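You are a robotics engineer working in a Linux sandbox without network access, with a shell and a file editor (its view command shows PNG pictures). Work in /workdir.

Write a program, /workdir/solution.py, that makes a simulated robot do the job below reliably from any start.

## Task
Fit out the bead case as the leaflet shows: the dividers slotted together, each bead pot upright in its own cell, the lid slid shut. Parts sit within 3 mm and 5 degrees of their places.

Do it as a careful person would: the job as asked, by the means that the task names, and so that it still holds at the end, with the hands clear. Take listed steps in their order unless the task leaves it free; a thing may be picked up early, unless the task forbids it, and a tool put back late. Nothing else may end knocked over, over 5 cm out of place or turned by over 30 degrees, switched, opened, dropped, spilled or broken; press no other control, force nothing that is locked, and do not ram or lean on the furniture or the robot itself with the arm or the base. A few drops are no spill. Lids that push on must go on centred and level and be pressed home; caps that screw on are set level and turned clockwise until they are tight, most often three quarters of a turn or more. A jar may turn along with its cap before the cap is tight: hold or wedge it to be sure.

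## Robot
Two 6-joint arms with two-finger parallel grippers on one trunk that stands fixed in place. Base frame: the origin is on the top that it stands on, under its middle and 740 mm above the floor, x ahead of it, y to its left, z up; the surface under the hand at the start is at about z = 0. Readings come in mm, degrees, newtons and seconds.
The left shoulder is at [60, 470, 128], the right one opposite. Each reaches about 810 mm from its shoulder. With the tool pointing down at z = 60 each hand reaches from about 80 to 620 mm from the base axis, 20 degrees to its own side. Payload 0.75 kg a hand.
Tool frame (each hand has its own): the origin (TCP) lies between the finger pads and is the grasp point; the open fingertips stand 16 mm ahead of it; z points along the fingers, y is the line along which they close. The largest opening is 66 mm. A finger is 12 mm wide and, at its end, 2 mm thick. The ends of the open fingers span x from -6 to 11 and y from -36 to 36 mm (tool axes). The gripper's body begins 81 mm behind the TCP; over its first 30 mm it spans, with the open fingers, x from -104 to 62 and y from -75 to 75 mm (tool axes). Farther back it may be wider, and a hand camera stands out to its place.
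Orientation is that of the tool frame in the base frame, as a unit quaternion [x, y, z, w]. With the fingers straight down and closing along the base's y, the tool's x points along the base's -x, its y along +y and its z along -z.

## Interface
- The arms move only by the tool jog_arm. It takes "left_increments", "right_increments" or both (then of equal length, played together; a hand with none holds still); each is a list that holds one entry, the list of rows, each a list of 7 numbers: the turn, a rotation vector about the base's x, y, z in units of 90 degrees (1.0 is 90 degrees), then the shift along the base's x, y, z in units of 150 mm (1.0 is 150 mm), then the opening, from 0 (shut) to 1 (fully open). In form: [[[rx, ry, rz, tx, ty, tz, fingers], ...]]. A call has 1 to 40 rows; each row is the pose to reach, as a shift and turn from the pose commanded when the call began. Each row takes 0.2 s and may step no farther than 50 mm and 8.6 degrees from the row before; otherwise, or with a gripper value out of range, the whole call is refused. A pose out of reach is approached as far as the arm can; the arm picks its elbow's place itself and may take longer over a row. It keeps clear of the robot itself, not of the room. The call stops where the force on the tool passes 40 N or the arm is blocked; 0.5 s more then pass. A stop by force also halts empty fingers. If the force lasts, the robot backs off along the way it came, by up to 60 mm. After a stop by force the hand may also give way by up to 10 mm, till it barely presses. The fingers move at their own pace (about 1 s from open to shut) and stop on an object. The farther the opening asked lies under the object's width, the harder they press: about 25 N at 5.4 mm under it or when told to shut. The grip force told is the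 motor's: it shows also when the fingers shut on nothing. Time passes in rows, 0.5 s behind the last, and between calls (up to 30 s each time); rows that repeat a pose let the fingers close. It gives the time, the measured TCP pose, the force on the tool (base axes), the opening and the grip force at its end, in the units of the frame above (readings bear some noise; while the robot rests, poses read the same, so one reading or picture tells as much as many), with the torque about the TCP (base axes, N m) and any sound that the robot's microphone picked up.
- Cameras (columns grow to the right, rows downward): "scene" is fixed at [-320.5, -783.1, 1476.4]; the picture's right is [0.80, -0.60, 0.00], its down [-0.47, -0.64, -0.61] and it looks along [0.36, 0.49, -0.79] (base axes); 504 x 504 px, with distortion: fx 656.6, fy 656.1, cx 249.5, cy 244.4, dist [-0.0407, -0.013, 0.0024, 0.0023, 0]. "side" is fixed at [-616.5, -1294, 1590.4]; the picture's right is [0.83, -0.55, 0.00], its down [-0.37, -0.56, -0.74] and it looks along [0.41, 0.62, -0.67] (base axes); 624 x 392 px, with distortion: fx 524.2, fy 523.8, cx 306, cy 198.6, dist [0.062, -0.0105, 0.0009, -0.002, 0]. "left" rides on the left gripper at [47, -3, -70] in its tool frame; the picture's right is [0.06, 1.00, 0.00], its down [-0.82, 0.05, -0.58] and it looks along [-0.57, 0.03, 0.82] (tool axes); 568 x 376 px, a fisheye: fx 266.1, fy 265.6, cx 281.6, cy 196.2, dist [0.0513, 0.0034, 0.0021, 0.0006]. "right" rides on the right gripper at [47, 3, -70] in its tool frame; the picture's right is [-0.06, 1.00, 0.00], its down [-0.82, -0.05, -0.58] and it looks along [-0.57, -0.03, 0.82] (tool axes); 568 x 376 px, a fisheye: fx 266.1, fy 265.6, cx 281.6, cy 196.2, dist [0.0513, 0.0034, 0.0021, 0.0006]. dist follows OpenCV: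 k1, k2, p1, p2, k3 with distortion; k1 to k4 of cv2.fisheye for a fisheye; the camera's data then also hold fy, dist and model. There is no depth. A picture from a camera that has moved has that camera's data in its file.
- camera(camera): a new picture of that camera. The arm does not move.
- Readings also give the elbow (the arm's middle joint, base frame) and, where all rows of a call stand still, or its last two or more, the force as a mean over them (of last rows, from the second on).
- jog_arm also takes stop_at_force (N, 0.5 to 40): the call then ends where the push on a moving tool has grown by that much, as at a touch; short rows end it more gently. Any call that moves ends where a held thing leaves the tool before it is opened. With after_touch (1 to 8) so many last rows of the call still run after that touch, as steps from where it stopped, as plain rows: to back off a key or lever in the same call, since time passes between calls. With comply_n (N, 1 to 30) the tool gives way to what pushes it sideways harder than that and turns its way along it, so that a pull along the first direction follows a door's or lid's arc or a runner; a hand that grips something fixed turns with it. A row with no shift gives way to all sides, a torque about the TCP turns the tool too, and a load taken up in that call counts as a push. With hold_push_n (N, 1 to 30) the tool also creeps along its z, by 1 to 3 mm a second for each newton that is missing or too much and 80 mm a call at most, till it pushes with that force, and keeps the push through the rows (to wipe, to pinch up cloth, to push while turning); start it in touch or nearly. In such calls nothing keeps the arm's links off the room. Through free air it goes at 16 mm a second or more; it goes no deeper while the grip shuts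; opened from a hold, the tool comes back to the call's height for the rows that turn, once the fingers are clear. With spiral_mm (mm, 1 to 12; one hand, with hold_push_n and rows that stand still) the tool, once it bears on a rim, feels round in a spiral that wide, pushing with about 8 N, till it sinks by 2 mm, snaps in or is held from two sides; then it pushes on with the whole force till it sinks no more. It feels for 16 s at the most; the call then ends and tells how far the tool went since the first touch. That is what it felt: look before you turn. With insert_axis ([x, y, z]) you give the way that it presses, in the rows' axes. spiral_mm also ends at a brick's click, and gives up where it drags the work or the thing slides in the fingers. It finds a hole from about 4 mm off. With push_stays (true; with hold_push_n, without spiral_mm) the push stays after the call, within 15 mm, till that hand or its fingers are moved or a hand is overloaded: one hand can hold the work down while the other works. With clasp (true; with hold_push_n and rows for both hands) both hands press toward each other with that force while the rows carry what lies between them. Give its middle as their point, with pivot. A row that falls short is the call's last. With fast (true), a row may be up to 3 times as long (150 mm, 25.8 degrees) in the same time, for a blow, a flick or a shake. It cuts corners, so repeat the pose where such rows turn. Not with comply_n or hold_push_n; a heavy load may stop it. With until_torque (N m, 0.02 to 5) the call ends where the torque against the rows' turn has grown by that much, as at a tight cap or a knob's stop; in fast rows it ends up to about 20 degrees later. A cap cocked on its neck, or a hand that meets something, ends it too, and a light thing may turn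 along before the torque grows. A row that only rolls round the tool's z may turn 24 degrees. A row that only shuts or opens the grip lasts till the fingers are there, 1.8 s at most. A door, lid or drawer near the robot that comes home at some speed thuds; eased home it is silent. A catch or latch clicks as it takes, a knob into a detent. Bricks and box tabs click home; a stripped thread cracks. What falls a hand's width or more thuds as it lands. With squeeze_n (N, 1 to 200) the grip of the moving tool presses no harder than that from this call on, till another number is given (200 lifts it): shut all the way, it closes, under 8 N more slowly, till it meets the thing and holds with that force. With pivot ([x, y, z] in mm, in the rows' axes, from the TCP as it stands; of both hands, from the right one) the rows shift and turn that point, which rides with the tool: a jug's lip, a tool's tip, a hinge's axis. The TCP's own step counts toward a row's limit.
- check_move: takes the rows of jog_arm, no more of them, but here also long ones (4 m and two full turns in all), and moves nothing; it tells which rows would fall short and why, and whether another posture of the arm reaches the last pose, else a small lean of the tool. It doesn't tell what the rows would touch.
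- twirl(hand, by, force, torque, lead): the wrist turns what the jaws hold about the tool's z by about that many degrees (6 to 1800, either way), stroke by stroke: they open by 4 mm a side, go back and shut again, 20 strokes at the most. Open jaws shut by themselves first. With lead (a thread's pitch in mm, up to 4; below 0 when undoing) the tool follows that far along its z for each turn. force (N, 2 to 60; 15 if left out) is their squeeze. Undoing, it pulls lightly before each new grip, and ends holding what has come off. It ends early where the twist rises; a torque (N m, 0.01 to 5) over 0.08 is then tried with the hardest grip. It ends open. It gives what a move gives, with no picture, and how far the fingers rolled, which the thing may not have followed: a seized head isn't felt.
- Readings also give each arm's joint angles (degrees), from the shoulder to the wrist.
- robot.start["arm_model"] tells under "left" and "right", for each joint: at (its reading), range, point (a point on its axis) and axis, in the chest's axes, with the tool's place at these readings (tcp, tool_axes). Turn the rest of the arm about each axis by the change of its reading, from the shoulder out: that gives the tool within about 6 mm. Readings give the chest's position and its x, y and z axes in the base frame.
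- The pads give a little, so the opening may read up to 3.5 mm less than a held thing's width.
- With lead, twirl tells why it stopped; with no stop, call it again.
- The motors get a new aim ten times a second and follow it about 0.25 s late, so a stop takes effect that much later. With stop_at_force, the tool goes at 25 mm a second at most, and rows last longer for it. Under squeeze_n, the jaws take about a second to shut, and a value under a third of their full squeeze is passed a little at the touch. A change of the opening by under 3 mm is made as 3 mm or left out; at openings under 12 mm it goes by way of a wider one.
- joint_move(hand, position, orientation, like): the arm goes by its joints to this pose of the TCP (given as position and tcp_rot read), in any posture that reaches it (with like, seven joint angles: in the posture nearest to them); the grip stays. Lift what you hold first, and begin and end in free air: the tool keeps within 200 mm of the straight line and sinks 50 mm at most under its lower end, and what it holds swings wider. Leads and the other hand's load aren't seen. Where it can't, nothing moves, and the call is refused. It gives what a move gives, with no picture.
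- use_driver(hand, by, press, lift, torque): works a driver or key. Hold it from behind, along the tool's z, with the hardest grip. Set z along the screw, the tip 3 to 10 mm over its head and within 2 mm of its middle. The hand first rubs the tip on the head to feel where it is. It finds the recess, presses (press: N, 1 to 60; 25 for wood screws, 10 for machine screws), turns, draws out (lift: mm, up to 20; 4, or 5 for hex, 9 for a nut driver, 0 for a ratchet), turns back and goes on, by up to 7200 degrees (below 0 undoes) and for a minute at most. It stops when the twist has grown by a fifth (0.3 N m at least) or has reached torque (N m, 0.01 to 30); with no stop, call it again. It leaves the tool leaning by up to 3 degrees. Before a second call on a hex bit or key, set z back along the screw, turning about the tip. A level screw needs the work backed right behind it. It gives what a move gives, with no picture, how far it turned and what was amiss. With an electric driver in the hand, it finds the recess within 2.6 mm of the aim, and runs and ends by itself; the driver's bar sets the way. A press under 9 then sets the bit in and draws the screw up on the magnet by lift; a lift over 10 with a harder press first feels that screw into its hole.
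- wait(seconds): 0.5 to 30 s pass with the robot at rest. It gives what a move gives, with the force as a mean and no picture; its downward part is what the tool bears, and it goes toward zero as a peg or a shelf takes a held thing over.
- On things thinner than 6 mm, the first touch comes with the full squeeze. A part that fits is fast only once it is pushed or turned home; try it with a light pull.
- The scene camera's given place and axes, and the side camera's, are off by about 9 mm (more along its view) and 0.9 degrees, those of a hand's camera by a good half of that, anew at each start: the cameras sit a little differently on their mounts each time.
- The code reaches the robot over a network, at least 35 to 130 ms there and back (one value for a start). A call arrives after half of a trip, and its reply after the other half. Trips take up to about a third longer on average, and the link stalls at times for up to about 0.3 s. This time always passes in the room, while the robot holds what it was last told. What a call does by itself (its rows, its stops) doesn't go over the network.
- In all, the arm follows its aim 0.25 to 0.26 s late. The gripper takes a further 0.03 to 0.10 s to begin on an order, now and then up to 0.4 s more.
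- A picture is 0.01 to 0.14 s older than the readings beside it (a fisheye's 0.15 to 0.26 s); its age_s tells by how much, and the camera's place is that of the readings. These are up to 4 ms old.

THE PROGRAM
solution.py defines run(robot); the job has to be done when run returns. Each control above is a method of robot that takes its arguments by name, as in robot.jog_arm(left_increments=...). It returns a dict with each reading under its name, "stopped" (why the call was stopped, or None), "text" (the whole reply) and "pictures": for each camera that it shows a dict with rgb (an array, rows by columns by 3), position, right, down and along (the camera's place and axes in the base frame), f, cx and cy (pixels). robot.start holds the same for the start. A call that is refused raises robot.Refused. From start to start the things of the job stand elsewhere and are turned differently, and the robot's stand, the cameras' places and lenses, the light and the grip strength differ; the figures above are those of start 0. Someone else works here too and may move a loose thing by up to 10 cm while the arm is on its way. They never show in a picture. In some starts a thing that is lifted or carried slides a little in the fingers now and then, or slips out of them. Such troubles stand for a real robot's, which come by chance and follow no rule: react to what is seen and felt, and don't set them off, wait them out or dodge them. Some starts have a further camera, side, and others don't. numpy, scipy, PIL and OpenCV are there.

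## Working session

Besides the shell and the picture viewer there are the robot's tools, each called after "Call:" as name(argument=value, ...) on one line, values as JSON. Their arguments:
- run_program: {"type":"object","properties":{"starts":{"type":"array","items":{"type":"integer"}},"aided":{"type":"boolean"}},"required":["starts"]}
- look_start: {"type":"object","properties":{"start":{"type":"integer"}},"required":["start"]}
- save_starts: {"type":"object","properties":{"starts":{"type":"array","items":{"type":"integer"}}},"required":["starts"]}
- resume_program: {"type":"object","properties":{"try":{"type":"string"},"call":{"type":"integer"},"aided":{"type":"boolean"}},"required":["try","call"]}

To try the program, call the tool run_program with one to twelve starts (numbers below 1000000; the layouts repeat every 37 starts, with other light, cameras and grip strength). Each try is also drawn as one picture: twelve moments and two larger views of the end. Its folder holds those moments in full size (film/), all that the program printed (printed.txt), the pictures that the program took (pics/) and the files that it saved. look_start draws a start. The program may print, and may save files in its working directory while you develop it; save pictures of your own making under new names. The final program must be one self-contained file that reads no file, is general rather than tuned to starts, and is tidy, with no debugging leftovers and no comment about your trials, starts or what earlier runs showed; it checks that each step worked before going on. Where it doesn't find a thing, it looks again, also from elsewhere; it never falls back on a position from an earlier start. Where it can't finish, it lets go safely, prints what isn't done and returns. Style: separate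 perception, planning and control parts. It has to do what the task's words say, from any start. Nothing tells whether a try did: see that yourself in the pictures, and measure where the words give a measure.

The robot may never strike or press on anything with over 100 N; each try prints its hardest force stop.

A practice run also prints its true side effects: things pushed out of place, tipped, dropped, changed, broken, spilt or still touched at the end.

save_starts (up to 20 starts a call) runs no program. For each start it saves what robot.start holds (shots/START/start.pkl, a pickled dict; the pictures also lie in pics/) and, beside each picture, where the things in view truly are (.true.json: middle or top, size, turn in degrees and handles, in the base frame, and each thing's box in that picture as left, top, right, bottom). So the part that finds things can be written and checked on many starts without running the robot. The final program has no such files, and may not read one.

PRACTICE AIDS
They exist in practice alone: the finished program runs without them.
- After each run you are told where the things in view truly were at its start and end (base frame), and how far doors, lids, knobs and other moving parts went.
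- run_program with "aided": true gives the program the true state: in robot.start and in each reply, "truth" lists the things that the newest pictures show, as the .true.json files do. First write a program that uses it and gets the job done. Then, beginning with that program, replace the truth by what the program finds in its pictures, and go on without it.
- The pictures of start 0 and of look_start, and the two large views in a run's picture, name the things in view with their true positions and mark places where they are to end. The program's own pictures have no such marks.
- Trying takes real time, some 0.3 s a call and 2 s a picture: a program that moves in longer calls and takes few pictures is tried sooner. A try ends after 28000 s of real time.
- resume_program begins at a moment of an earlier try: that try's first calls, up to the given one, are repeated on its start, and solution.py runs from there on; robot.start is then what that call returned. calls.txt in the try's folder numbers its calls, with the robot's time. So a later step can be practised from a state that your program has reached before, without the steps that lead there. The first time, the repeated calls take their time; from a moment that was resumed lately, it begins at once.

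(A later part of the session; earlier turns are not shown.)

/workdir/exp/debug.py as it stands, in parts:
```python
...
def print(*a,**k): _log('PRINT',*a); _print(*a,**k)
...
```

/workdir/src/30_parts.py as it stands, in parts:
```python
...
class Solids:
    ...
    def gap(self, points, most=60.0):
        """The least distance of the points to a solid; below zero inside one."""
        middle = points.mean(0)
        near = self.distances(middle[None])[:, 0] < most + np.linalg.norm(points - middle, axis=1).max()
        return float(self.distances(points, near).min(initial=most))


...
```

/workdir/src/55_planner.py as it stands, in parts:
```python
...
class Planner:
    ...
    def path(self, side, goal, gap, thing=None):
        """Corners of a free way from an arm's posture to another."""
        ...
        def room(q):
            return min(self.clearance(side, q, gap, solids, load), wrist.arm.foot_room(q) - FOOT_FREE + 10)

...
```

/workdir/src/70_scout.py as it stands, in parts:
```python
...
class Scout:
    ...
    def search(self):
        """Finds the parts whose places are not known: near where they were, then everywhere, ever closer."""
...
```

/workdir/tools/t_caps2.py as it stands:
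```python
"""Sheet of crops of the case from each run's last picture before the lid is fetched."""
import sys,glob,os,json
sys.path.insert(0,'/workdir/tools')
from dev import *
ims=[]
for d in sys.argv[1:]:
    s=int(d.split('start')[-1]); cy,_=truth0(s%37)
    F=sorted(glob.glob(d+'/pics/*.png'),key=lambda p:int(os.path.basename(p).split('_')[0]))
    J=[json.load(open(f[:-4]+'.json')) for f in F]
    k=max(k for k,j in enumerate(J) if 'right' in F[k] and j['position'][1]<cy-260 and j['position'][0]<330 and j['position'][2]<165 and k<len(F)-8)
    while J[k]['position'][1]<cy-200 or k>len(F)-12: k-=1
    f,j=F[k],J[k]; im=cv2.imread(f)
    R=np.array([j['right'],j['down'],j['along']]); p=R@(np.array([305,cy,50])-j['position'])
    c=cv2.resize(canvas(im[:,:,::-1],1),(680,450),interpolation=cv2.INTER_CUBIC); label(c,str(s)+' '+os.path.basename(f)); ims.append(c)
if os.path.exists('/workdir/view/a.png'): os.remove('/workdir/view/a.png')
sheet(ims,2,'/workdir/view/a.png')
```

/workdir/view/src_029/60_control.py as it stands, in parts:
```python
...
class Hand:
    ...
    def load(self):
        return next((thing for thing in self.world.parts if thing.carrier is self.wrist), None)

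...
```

View /workdir/view/a.png

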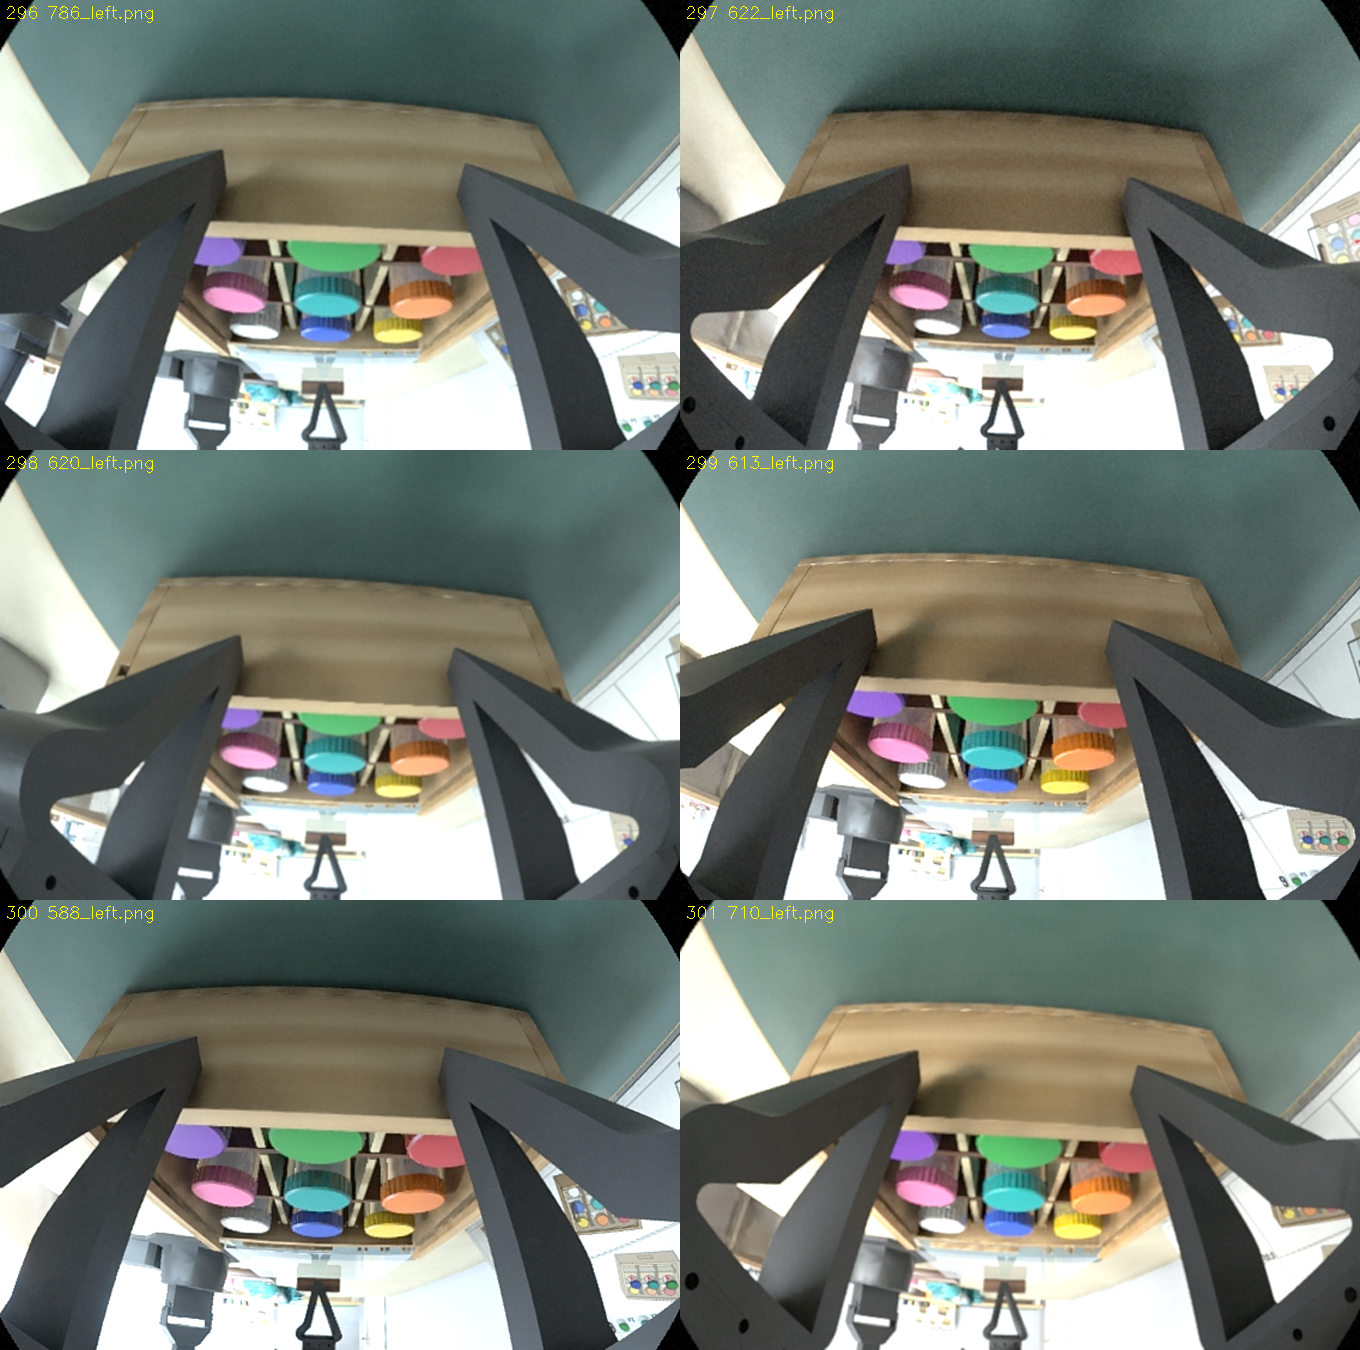

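```bash
cd /workdir && export OMP_NUM_THREADS=1 && python3 tools/t_caps2.py runs/033_start{302,303,304,305,306,307}; for s in 296 297 298 299 300 301 302 303 304 305 306 307; do echo -n "$s: "; grep -i -c -E "thud|left the tool|leaves the tool|slip" runs/033_start$s/calls.txt; done; grep -i -E "thud|left the tool|leaves|slip|stopp" runs/033_start*/calls.txt | cut -c1-220 | head -20; head -5 runs/033_start296/calls.txt | cut -c1-200
```

```text
296: 0
297: 0
298: 0
299: 0
300: 0
301: 0
302: 0
303: 0
304: 0
305: 0
306: 0
307: 0
1 0.9 s joint_move
2 3.6 s jog_arm
3 4.5 s joint_move
4 9.4 s jog_arm
5 14.3 s jog_arm
```

View /workdir/view/a.png

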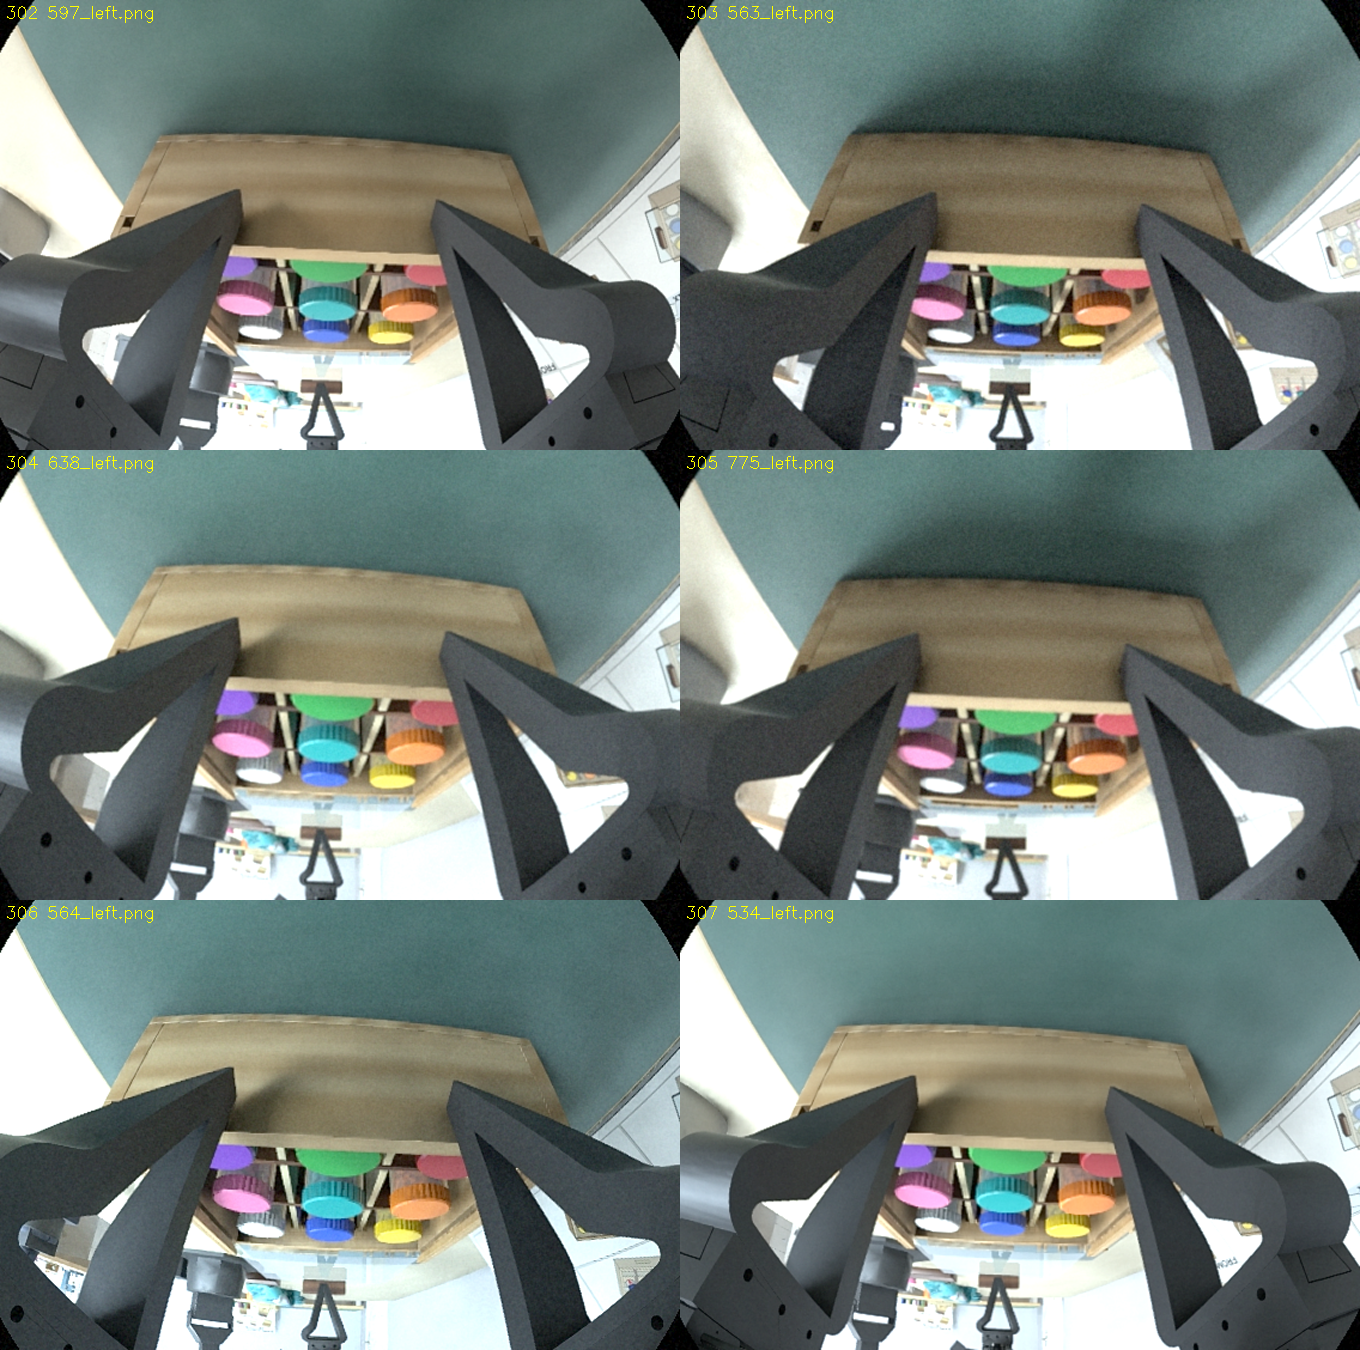

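```bash
cd /workdir && grep -n "not in the fingers" -B22 -A6 src/60_* | sed -n 1,90p; cmp solution.py view/final_033.py && echo same
```

```text
177-        """Corrects until the joints rest near enough to a pose; False if something holds the hand up."""
178-        for _ in range(tries):
179-            miss = self.miss(pose)
180-            if miss[0] < across and abs(miss[1]) < up:
181-                break
182-            self.slide(pose)
183-            if min(miss[1], self.miss(pose)[1]) > 5:
184-                return False
185-        return True
186-
187-    def lift(self, height):
188-        """Goes straight up, or as far up as the arm reaches."""
189-        for share in (1.0, 0.8, 0.6, 0.4):
190-            pose = shift(z=height * share) @ self.wrist.pose()
191-            q = self.wrist.readings(pose)
192-            if q is not None and q[2] > 23:
193-                return self.slide(pose, touching=True)
194-
195-    def check_hold(self):
196-        load = self.load
197-        if load and not 0.8 * self.width - 2 < self.wrist.gap < self.width + 3:
198-            load.lose()
199:            raise Trouble(f"the {load.name} is not in the fingers")
200-
201-    def grasp(self, thing, spin, grip):
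202-        """Shuts the fingers; they centre the part between them."""
203-        off = untwist(inverse(thing.pose() @ spin @ grip.pose) @ self.wrist.pose()) * (0, 1, 0, 1, 0, 1)
204-        self.drive.set_fingers(0.0)
205-        self.width = grip.width
same
```

```bash
cd /workdir && sed -n 95,235p src/60_*
```

```text
        aim = self.arm.forward(q)
        self.link.call("joint_move", hand=self.wrist.side, position=aim[:3, 3].tolist(),
                       orientation=Rotation.from_matrix(aim[:3, :3]).as_quat().tolist(), like=np.insert(q, 2, 0).tolist())
        self.aim, self.adrift = aim, False


def eased(count):
    """Shares of a way, in steps that begin and end gently."""
    return (1 - np.cos(np.linspace(0, math.pi, count + 1)[1:])) / 2


class Hand:
    """One arm with its gripper and camera, moved to true poses in the room."""

    def __init__(self, link, planner, side):
        self.link, self.planner, self.side, self.world = link, planner, side, link.world
        self.wrist = self.world.wrists[side]
        self.drive, self.width = Drive(link, self.wrist), 0.0

    @property
    def load(self):
        return next((thing for thing in self.world.parts if thing.carrier is self.wrist), None)

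    def grip(self):
        """The tool's pose on its load."""
        if self.load is None:
            raise Trouble(f"the {self.side} hand holds nothing")
        return inverse(self.load.pose()) @ self.wrist.pose()

    def picture(self):
        return View(self.world, self.side, self.link.call("camera", camera=self.side)["pictures"][self.side])

    def follow(self, path, touching=False):
        try:
            self.drive.follow(path, learn=not touching)
        except Trouble:
            self.link.call("wait", seconds=1.0)
            raise
        finally:
            self.check_hold()

    def travel(self, q, gap=FULL_GAP):
        """Goes through free air to a posture; empty fingers open to the gap on the way."""
        if self.drive.adrift:
            self.drive.anchor()
        load, path = self.load, []
        corners = self.planner.path(self.side, q, self.wrist.gap if load else max(gap, self.wrist.gap), load)
        for a, b in zip(corners, corners[1:]):
            shares = eased(1 + len(self.planner.line(self.side, a, b, 22 if load else 28)))
            path += [a + (b - a) * share for share in shares]
        self.drive.opening = self.drive.opening if load else gap
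        self.follow(path or [q])

    def travel_to(self, pose, gap=FULL_GAP):
        q = self.wrist.readings(pose)
        if q is None or q[2] < 22:
            raise Trouble(f"the {self.side} hand cannot reach that far")
        self.travel(q, gap)

    def park(self):
        rest = self.planner.rest(self.side)
        if np.abs(self.wrist.q - rest).max() > 4:
            self.travel(rest)

    def slide(self, pose, step=9.0, touching=False):
        """Moves the tool on a straight line."""
        here = self.wrist.pose()
        distance, angle = apart(here, pose)
        count = max(1, math.ceil(distance / step), math.ceil(angle / 3))
        path = [self.wrist.readings(between(here, pose, share)) for share in eased(count)]
        if any(q is None for q in path):
            raise Trouble(f"the {self.side} hand cannot reach that far")
        self.follow(path, touching)

    def miss(self, pose):
        """How far the fingertips or the load are from where a tool pose puts them: across and up."""
        here, load = self.wrist.pose(), self.load
        points = apply(inverse(here) @ load.pose(), load.shape.skin) if load else TIP[None]
        errors = apply(here, points) - apply(pose, points)
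        return np.linalg.norm(errors[:, :2], axis=1).max(), errors[np.argmax(np.abs(errors[:, 2])), 2]

    def settle(self, pose, across=0.9, up=1.8, tries=5):
        """Corrects until the joints rest near enough to a pose; False if something holds the hand up."""
        for _ in range(tries):
            miss = self.miss(pose)
            if miss[0] < across and abs(miss[1]) < up:
                break
            self.slide(pose)
            if min(miss[1], self.miss(pose)[1]) > 5:
                return False
        return True

    def lift(self, height):
        """Goes straight up, or as far up as the arm reaches."""
        for share in (1.0, 0.8, 0.6, 0.4):
            pose = shift(z=height * share) @ self.wrist.pose()
            q = self.wrist.readings(pose)
            if q is not None and q[2] > 23:
                return self.slide(pose, touching=True)

    def check_hold(self):
        load = self.load
        if load and not 0.8 * self.width - 2 < self.wrist.gap < self.width + 3:
            load.lose()
            raise Trouble(f"the {load.name} is not in the fingers")

    def grasp(self, thing, spin, grip):
        """Shuts the fingers; they centre the part between them."""
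        off = untwist(inverse(thing.pose() @ spin @ grip.pose) @ self.wrist.pose()) * (0, 1, 0, 1, 0, 1)
        self.drive.set_fingers(0.0)
        self.width = grip.width
        thing.put(self.wrist.pose() @ inverse(grip.pose @ twist(off)), free_doubt(0.3, 0.6), self.wrist)
        thing.loosen((0, 1.5, 0, 1, 0, 1))
        self.check_hold()
```

```bash
cd /workdir && export OMP_NUM_THREADS=1 && cat > /tmp/near.py <<'EOF'
import sys,glob,os,json,numpy as np
for s,x,y in ((296,400,345),(296,305,510),(298,385,215),(299,362,335),(301,118,-39),(305,177,400)):
    d=f'/workdir/runs/033_start{s}'
    F=sorted(glob.glob(d+'/pics/*.json'),key=lambda p:int(os.path.basename(p).split('_')[0]))
    out=[]
    for f in F:
        j=json.load(open(f)); p=np.array(j['position']); t=p+np.array(j['along'])*85
        if np.linalg.norm(t-(x,y,35))<62: out.append(os.path.basename(f)[:5])
    print(s,(x,y),out)
EOF
python3 /tmp/near.py
```

```text
296 (400, 345) ['474_l', '496_l']
296 (305, 510) ['573_l', '594_l']
298 (385, 215) ['338_l', '435_l']
299 (362, 335) ['396_l']
301 (118, -39) ['507_l']
305 (177, 400) ['372_l']
```

```bash
cd /workdir && export OMP_NUM_THREADS=1 && cat > /tmp/seq.py <<'EOF'
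import sys,glob,os,cv2,numpy as np
rows=[]
for s,n in ((296,474),(296,573),(298,338),(299,396),(301,507),(305,372)):
    d=f'/workdir/runs/033_start{s}'
    F=sorted(glob.glob(d+'/pics/*.png'),key=lambda p:int(os.path.basename(p).split('_')[0]))
    F=[f for f in F if int(os.path.basename(f).split('_')[0])>=n][:5]
    r=[]
    for f in F:
        im=cv2.resize(cv2.imread(f),(320,212),interpolation=cv2.INTER_AREA); cv2.putText(im,f'{s} '+os.path.basename(f),(5,15),0,0.5,(0,255,255),1); r.append(im)
    rows.append(np.hstack(r))
if os.path.exists('/workdir/view/a.png'): os.remove('/workdir/view/a.png')
cv2.imwrite('/workdir/view/a.png',np.vstack(rows))
EOF
python3 /tmp/seq.py
```

```text
(no output)
```

View /workdir/view/a.png

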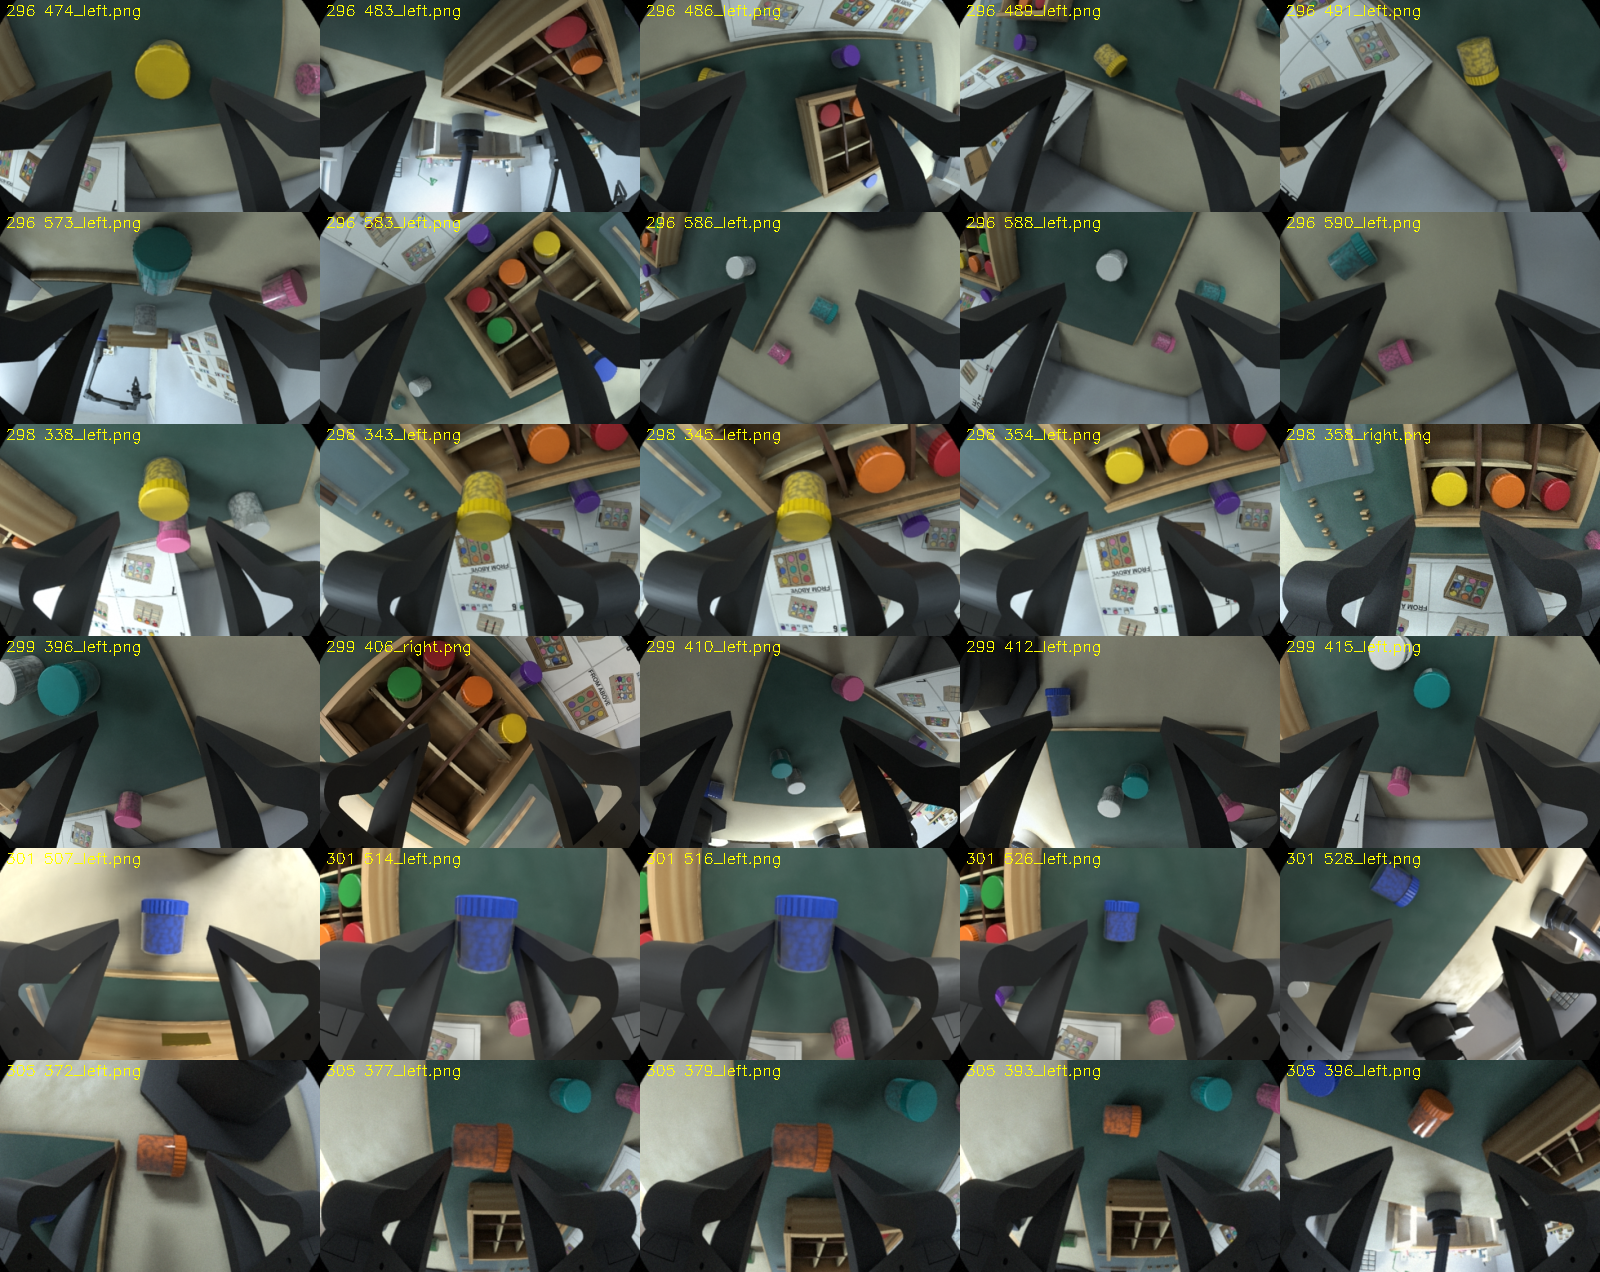

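```bash
cd /workdir && export OMP_NUM_THREADS=1 && cat > /tmp/seq.py <<'EOF'
import sys,glob,os,cv2,numpy as np
rows=[]
for a in sys.argv[1:]:
    s,n=map(int,a.split(':'))
    d=f'/workdir/runs/033_start{s}'
    F=sorted(glob.glob(d+'/pics/*.png'),key=lambda p:int(os.path.basename(p).split('_')[0]))
    F=[f for f in F if int(os.path.basename(f).split('_')[0])>=n][:5]
    r=[]
    for f in F:
        im=cv2.resize(cv2.imread(f),(320,212),interpolation=cv2.INTER_AREA); cv2.putText(im,f'{s} '+os.path.basename(f),(5,15),0,0.5,(0,255,255),1); r.append(im)
    rows.append(np.hstack(r))
if os.path.exists('/workdir/view/a.png'): os.remove('/workdir/view/a.png')
cv2.imwrite('/workdir/view/a.png',np.vstack(rows))
EOF
python3 /tmp/seq.py 299:384 298:358 301:530 305:397 305:425; ls runs/033_start299/pics | grep png | awk -F_ '$1>380 && $1<420' | tr '\n' ' '; sed -n 345,385p runs/033_start299/calls.txt | tr '\n' ';'
```

```text
383_left.png 385_left.png 392_left.png 394_left.png 396_left.png 406_right.png 410_left.png 412_left.png 415_left.png 417_left.png 345 1023.7 s camera;346 1026.6 s jog_arm;347 1029.0 s jog_arm;348 1030.7 s jog_arm;349 1032.5 s jog_arm;350 1034.0 s jog_arm;351 1036.8 s jog_arm;352 1037.0 s camera;353 1052.8 s jog_arm;354 1053.0 s camera;355 1055.8 s jog_arm;356 1056.0 s camera;357 1058.2 s jog_arm;358 1059.9 s jog_arm;359 1061.9 s jog_arm;360 1063.4 s jog_arm;361 1065.8 s jog_arm;362 1069.1 s jog_arm;363 1077.4 s jog_arm;364 1081.2 s jog_arm;365 1081.3 s camera;366 1089.1 s jog_arm;367 1093.0 s jog_arm;368 1102.1 s jog_arm;369 1102.2 s camera;370 1107.1 s jog_arm;371 1107.2 s camera;372 1143.0 s jog_arm;373 1143.2 s camera;374 1146.3 s jog_arm;375 1146.4 s camera;376 1148.7 s jog_arm;377 1150.3 s jog_arm;378 1152.0 s jog_arm;379 1155.1 s jog_arm;380 1159.8 s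 jog_arm;381 1159.9 s camera;382 1163.6 s jog_arm;383 1163.7 s camera;384 1167.1 s jog_arm;385 1168.8 s jog_arm;
```

View /workdir/view/a.png

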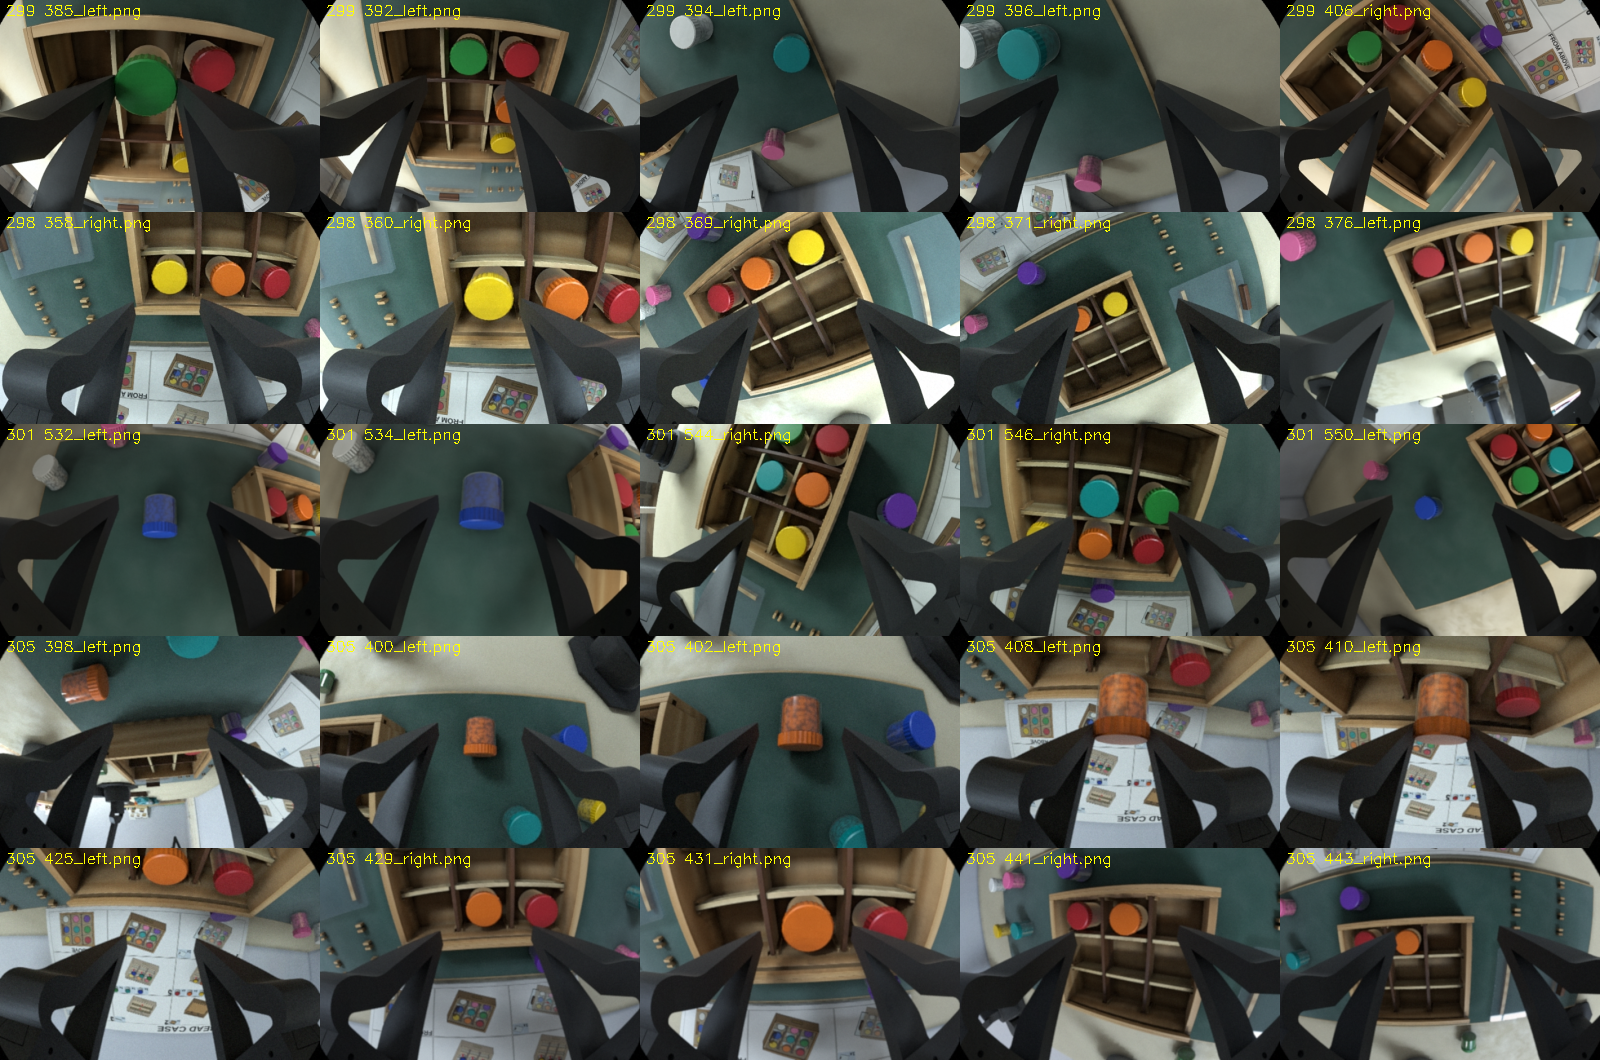

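```bash
cd /workdir && cat > tools/t_grips.py <<'EOF'
import re,glob,collections,sys
stats=collections.defaultdict(lambda:[0,[]])
for f in sorted(glob.glob('/workdir/runs/0[23]*/trace.txt')):
    run=f.split('/')[-2]
    if int(run[:3])<int(sys.argv[1]) or run[:3]=='027': continue
    L=open(f).read().split('\n'); cur=None
    for k,l in enumerate(L):
        m=re.search(r'ROUTE (\w+) pot (\w+) grip\[(.*?)\] take\(c(\S+) gap(\d+) room(\S+)\)',l)
        if m: cur=dict(name=m[1],side=m[2],grip=m[3],gap=m[5],room=m[6],pos=None,shut=None,call=l.split()[0]); continue
        if not cur: continue
        m=re.search(r'see %s pot \S+ \S+ \[(.*?)\]'%cur['name'],l)
        if m and cur['shut'] is None: cur['pos']=[float(x) for x in m[1].split()]
        m=re.search(r'fingers 0 -> (\S+)',l)
        if m and cur['shut'] is None and cur['pos']:
            cur['shut']=float(m[1]); p=cur['pos']; cur['key']=('cell' if abs(p[0])<80 and abs(p[1])<90 else 'free',cur['side'],cur['grip']); stats[cur['key']][0]+=1; cur['n']=int(l.split()[0]); continue
        if 'not in the fingers' in l and cur['shut'] is not None:
            stats[cur['key']][1].append('%s@%s g%.0f +%d'%(run[:3]+'_'+run[9:],cur['call'],cur['shut'],int(l.split()[0])-cur['n'])); cur=None
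        elif re.search(r'fingers [1-9]',l) and cur['shut'] is not None: cur=None
for k in sorted(stats): print(k,stats[k][0],len(stats[k][1]),stats[k][1][:6])
EOF
python3 tools/t_grips.py 24 | cut -c1-260; grep -n "class Grip" -A75 src/55_*
```

```text
('cell', 'left', '-0.00 0.00 1.00') 4 0 []
('cell', 'left', '-0.21 0.09 -0.97') 1 0 []
('cell', 'left', '-0.26 0.00 0.97') 1 0 []
('cell', 'left', '-0.41 -0.09 -0.91') 4 0 []
('cell', 'left', '-0.41 0.09 -0.91') 4 0 []
('cell', 'left', '-0.77 0.00 0.64') 1 0 []
('cell', 'left', '0.00 -0.09 -1.00') 2 0 []
('cell', 'left', '0.00 0.00 -1.00') 9 0 []
('cell', 'left', '0.26 0.00 0.97') 2 0 []
('cell', 'left', '0.41 -0.09 -0.91') 3 0 []
('cell', 'right', '-0.41 -0.09 -0.91') 1 0 []
('cell', 'right', '-0.41 0.09 -0.91') 1 0 []
('cell', 'right', '0.00 -0.09 -1.00') 13 0 []
('cell', 'right', '0.00 0.00 -1.00') 26 1 ['026_85@323 g35 +2']
('cell', 'right', '0.41 0.09 -0.91') 1 0 []
('free', 'left', '-0.00 0.00 1.00') 4 0 []
('free', 'left', '-0.21 -0.09 -0.97') 42 0 []
('free', 'left', '-0.21 0.00 -0.98') 8 0 []
('free', 'left', '-0.21 0.09 -0.97') 33 0 []
('free', 'left', '-0.26 0.00 0.97') 1 0 []
('free', 'left', '-0.41 -0.09 -0.91') 15 0 []
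('free', 'left', '-0.41 0.00 -0.91') 14 1 ['029_186@350 g34 +2']
('free', 'left', '-0.41 0.09 -0.91') 14 0 []
('free', 'left', '-0.71 0.00 -0.71') 55 1 ['029_188@367 g34 +2']
('free', 'left', '-0.77 0.00 0.64') 23 0 []
('free', 'left', '-0.82 0.00 -0.57') 10 0 []
('free', 'left', '-0.97 0.00 0.26') 10 0 []
('free', 'left', '-1.00 0.00 -0.00') 5 0 []
('free', 'left', '0.00 -0.09 -1.00') 72 2 ['029_188@315 g35 +2', '029_188@385 g34 +2']
('free', 'left', '0.00 -1.00 -0.00') 7 0 []
('free', 'left', '0.00 0.00 -1.00') 197 3 ['024_46@550 g34 +2', '024_70@318 g34 +3', '032_280@480 g0 +0']
('free', 'left', '0.00 0.09 -1.00') 4 0 []
('free', 'left', '0.00 1.00 -0.00') 12 0 []
('free', 'left', '0.21 -0.09 -0.97') 1 0 []
('free', 'left', '0.21 0.00 -0.98') 35 0 []
('free', 'left', '0.26 0.00 0.97') 1 0 []
('free', 'left', '0.41 0.00 -0.91') 23 0 []
('free', 'left', '0.71 0.00 -0.71') 59 1 ['031_263@422 g34 +3']
('free', 'left', '0.77 0.00 0.64') 36 0 []
('free', 'left', '0.82 0.00 -0.57') 7 0 []
('free', 'left', '0.97 0.00 0.26') 4 0 []
('free', 'left', '1.00 0.00 0.00') 5 0 []
('free', 'right', '-0.21 -0.09 -0.97') 2 0 []
('free', 'right', '-0.21 0.09 -0.97') 4 0 []
('free', 'right', '-0.41 -0.09 -0.91') 1 0 []
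('free', 'right', '-0.82 0.00 -0.57') 1 0 []
('free', 'right', '0.00 -1.00 -0.00') 3 0 []
('free', 'right', '0.00 0.00 -1.00') 15 1 ['026_85@274 g34 +3']
('free', 'right', '0.00 1.00 -0.00') 1 0 []
('free', 'right', '0.21 0.00 -0.98') 1 0 []
('free', 'right', '0.41 0.09 -0.91') 18 1 ['026_100@252 g34 +2']
('free', 'right', '0.71 0.00 -0.71') 5 0 []
18:class Grip:
19-    """The tool's pose on a part, its cost, the part's width between the fingers, and how much more it may slant."""
20-    pose: np.ndarray
21-    cost: float
22-    width: float
23-    slack: float = 0.0
24-
25-
26-@dataclass
27-class Handling:
28-    """How a kind of part is held: its grips, its symmetries, and the fingers' play around it."""
29-    grips: list
30-    spins: list
31-    approach_plays: tuple
32-    release_plays: tuple
33-
34-
35-def pinch(point, yaw=0.0, pitch=0.0, roll=0.0, beyond=0.0):
36-    """The tool's pose with the middle of its fingertips at a point, or a little beyond it."""
37-    return shift(*point) @ downward(yaw, pitch, roll) @ shift(z=beyond) @ shift(*-TIP)
38-
39-
40-BRACE = pinch((0, 101, 44), -90, -22)
41-POT_HANDLING = Handling(
42-    [Grip(pinch((0, 0, 13.5), 0, pitch, roll), abs(pitch) / 80 + abs(roll) / 50, 35)
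43-     for pitch in (0, -12, 12, -24, 24) for roll in (0, -5, 5)]
44-    + [Grip(pinch((0, 0, 13), 0, pitch, beyond=2), 0.4, 35) for pitch in (-45, 45, -55, 55)]
45-    + [Grip(pinch((0, 0, 0), 0, pitch, beyond=4), 0.2, 35) for pitch in (-90, 90, -75, 75, -105, 105)]
46-    + [Grip(pinch((0, 0, -11), 0, pitch, beyond=2), 0.4, 34) for pitch in (-130, 130)]
47-    + [Grip(pinch((0, 0, -13), 0, pitch), 0.4, 34) for pitch in (180, -165, 165)]
48-    + [Grip(pinch((0, 0, 0), yaw, pitch, beyond=-5.5), 0.9, 33) for pitch in (-90, 90) for yaw in (0, 7.5)]
49-    + [Grip(pinch((0, 0, 0), roll=roll, beyond=beyond), 0.4 - beyond / 20, 39.2)
50-       for roll in (-90, 90) for beyond in (2, -6, -11.5)],
51-    [turn(z=yaw) for yaw in range(0, 360, 15)], (23, 15, 8, 4.5), (11, 6, 3.6))
52-DIVIDER_HANDLING = Handling(
53-    [Grip(pinch((0, 0, 1), 90, pitch), abs(pitch) / 80, 4) for pitch in (0, -12, 12, -24, 24, -34, 34)],
54-    [turn(), turn(z=180)], (20, 12), (11,))
55-LID_HANDLING = Handling(
56-    [Grip(pinch((0, -75, 7), yaw, pitch), abs(pitch) / 80, 13.2) for yaw in (0, 180) for pitch in (0, -12, 12)],
57-    [turn()], (21,), (11,))
58-
59-
60-def handling(thing):
61-    return POT_HANDLING if is_pot(thing) else DIVIDER_HANDLING if thing.shape.slim else LID_HANDLING
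62-
63-
64-@dataclass
65-class Stance:
66-    """How an arm meets a part that lies at some pose."""
67-    cost: float
68-    spin: np.ndarray
69-    gap: float
70-    rise: float
71-    room: float
72-
73-
74-@dataclass
75-class Move:
76-    """One hand takes a part and sets it down at a pose."""
77-    side: str
78-    grip: Grip
79-    take: Stance
80-    pose: np.ndarray
81-    leave: Stance
82-
83-
84-def strain(q):
85-    """A cost for an arm that is stretched out or whose wrist is nearly straight or much turned."""
86-    return 0.02 * max(0, 48 - q[2]) + 0.02 * max(0, 30 - q[4]) + 0.002 * abs(q[3]) + 0.0005 * abs(q[5])
87-
88-
89-class Planner:
90-    """Chooses grips, places to look from and ways that keep clear of everything known."""
91-
92-    def __init__(self, world, permits):
93-        self.world, self.permits, self.random = world, permits, np.random.default_rng(1)
```

```bash
cd /workdir && cat > /tmp/seq2.py <<'EOF'
import sys,glob,os
for a in sys.argv[1:]:
    s,lo,hi=map(int,a.split(':')); d=f'/workdir/runs/033_start{s}'
    P=sorted(int(os.path.basename(p).split('_')[0]) for p in glob.glob(d+'/pics/*.png') if int(os.path.basename(p).split('_')[0])>0)
    C=[l.split() for l in open(d+'/calls.txt')]; cams=[k for k,c in enumerate(C) if c[3]=='camera']
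    assert len(cams)==len(P),(len(cams),len(P))
    m=dict(zip(cams,P)); ks=[k for k in cams if lo<=m[k]<=hi]
    print(s,' '.join('%s:%s%.1f'%(C[k][0],'CAM%d/'%m[k] if k in m else C[k][3][:4],float(C[k][1])-float(C[k-1][1])) for k in range(ks[0],ks[-1]+1)))
EOF
python3 /tmp/seq2.py 298:343:400 305:408:500 301:532:546 296:474:483
```

```text
298 307:CAM343/0.1 308:jog_3.7 309:CAM345/0.1 310:jog_2.6 311:jog_1.6 312:jog_1.7 313:jog_2.6 314:jog_1.7 315:jog_1.9 316:jog_1.4 317:jog_2.9 318:CAM354/0.1 319:jog_35.9 320:jog_4.9 321:CAM358/0.2 322:jog_3.0 323:CAM360/0.2 324:jog_2.4 325:jog_1.6 326:jog_1.5 327:jog_2.5 328:wait1.6 329:jog_1.5 330:join2.1 331:jog_8.5 332:CAM369/0.2 333:jog_4.0 334:CAM371/0.1 335:jog_7.3 336:jog_7.8 337:jog_2.8 338:CAM376/0.1 339:jog_37.5 340:jog_2.9 341:jog_4.9 342:CAM380/0.2 343:jog_3.1 344:CAM383/0.1 345:jog_2.3 346:jog_1.5 347:jog_2.9 348:jog_2.3 349:CAM388/0.1 350:jog_3.7 351:CAM390/0.1 352:jog_2.3 353:jog_1.7 354:jog_1.6 355:jog_2.5 356:jog_1.8 357:jog_1.9 358:jog_2.9 359:CAM398/0.1
305 368:CAM408/0.0 369:jog_4.2 370:CAM410/0.0 371:jog_2.9 372:jog_1.5 373:jog_1.6 374:jog_2.4 375:jog_1.6 376:jog_1.5 377:jog_1.6 378:jog_1.6 379:jog_1.8 380:jog_1.6 381:jog_1.5 382:jog_1.4 383:jog_2.8 384:CAM425/0.2 385:jog_29.1 386:jog_5.3 387:CAM429/0.1 388:jog_3.1 389:CAM431/0.1 390:jog_2.6 391:jog_1.6 392:jog_1.5 393:jog_1.9 394:wait1.6 395:jog_1.8 396:join1.8 397:jog_7.8 398:jog_2.4 399:CAM441/0.0 400:jog_4.7 401:CAM443/0.1 402:jog_6.7 403:jog_2.2 404:jog_7.4 405:jog_3.0 406:CAM448/0.1 407:jog_37.2 408:jog_2.9 409:jog_5.1 410:CAM453/0.1 411:jog_3.0 412:jog_1.6 413:CAM456/0.1 414:jog_2.3 415:jog_1.5 416:jog_1.6 417:jog_1.6 418:jog_2.5 419:wait1.6 420:jog_1.7 421:join1.7 422:jog_7.5 423:CAM466/0.1 424:jog_8.5 425:CAM468/0.1 426:jog_4.5 427:jog_5.0 428:CAM471/0.1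 429:jog_34.5 430:jog_6.8 431:jog_2.6 432:CAM476/0.0 433:jog_3.1 434:jog_1.6 435:CAM479/0.1 436:jog_2.4 437:jog_1.6 438:jog_1.6 439:jog_3.0 440:jog_2.2 441:CAM485/0.1 442:jog_3.8 443:CAM487/0.1 444:jog_2.9 445:jog_1.6 446:jog_2.4 447:jog_1.6 448:jog_1.6 449:jog_1.6 450:jog_1.7 451:jog_2.3 452:jog_2.8 453:CAM497/0.0
301 487:CAM532/0.1 488:jog_2.9 489:CAM534/0.1 490:jog_2.7 491:jog_1.6 492:jog_2.6 493:wait1.6 494:jog_1.4 495:join0.8 496:jog_6.1 497:jog_2.0 498:jog_7.3 499:CAM544/0.0 500:jog_7.2 501:CAM546/0.1
296 430:CAM474/0.2 431:jog_2.2 432:jog_1.7 433:jog_3.0 434:jog_3.0 435:wait1.6 436:jog_1.4 437:join2.3 438:jog_7.4 439:CAM483/0.1
```

```bash
cd /workdir
cmp solution.py view/final_033.py && echo same
```

```text
same
```

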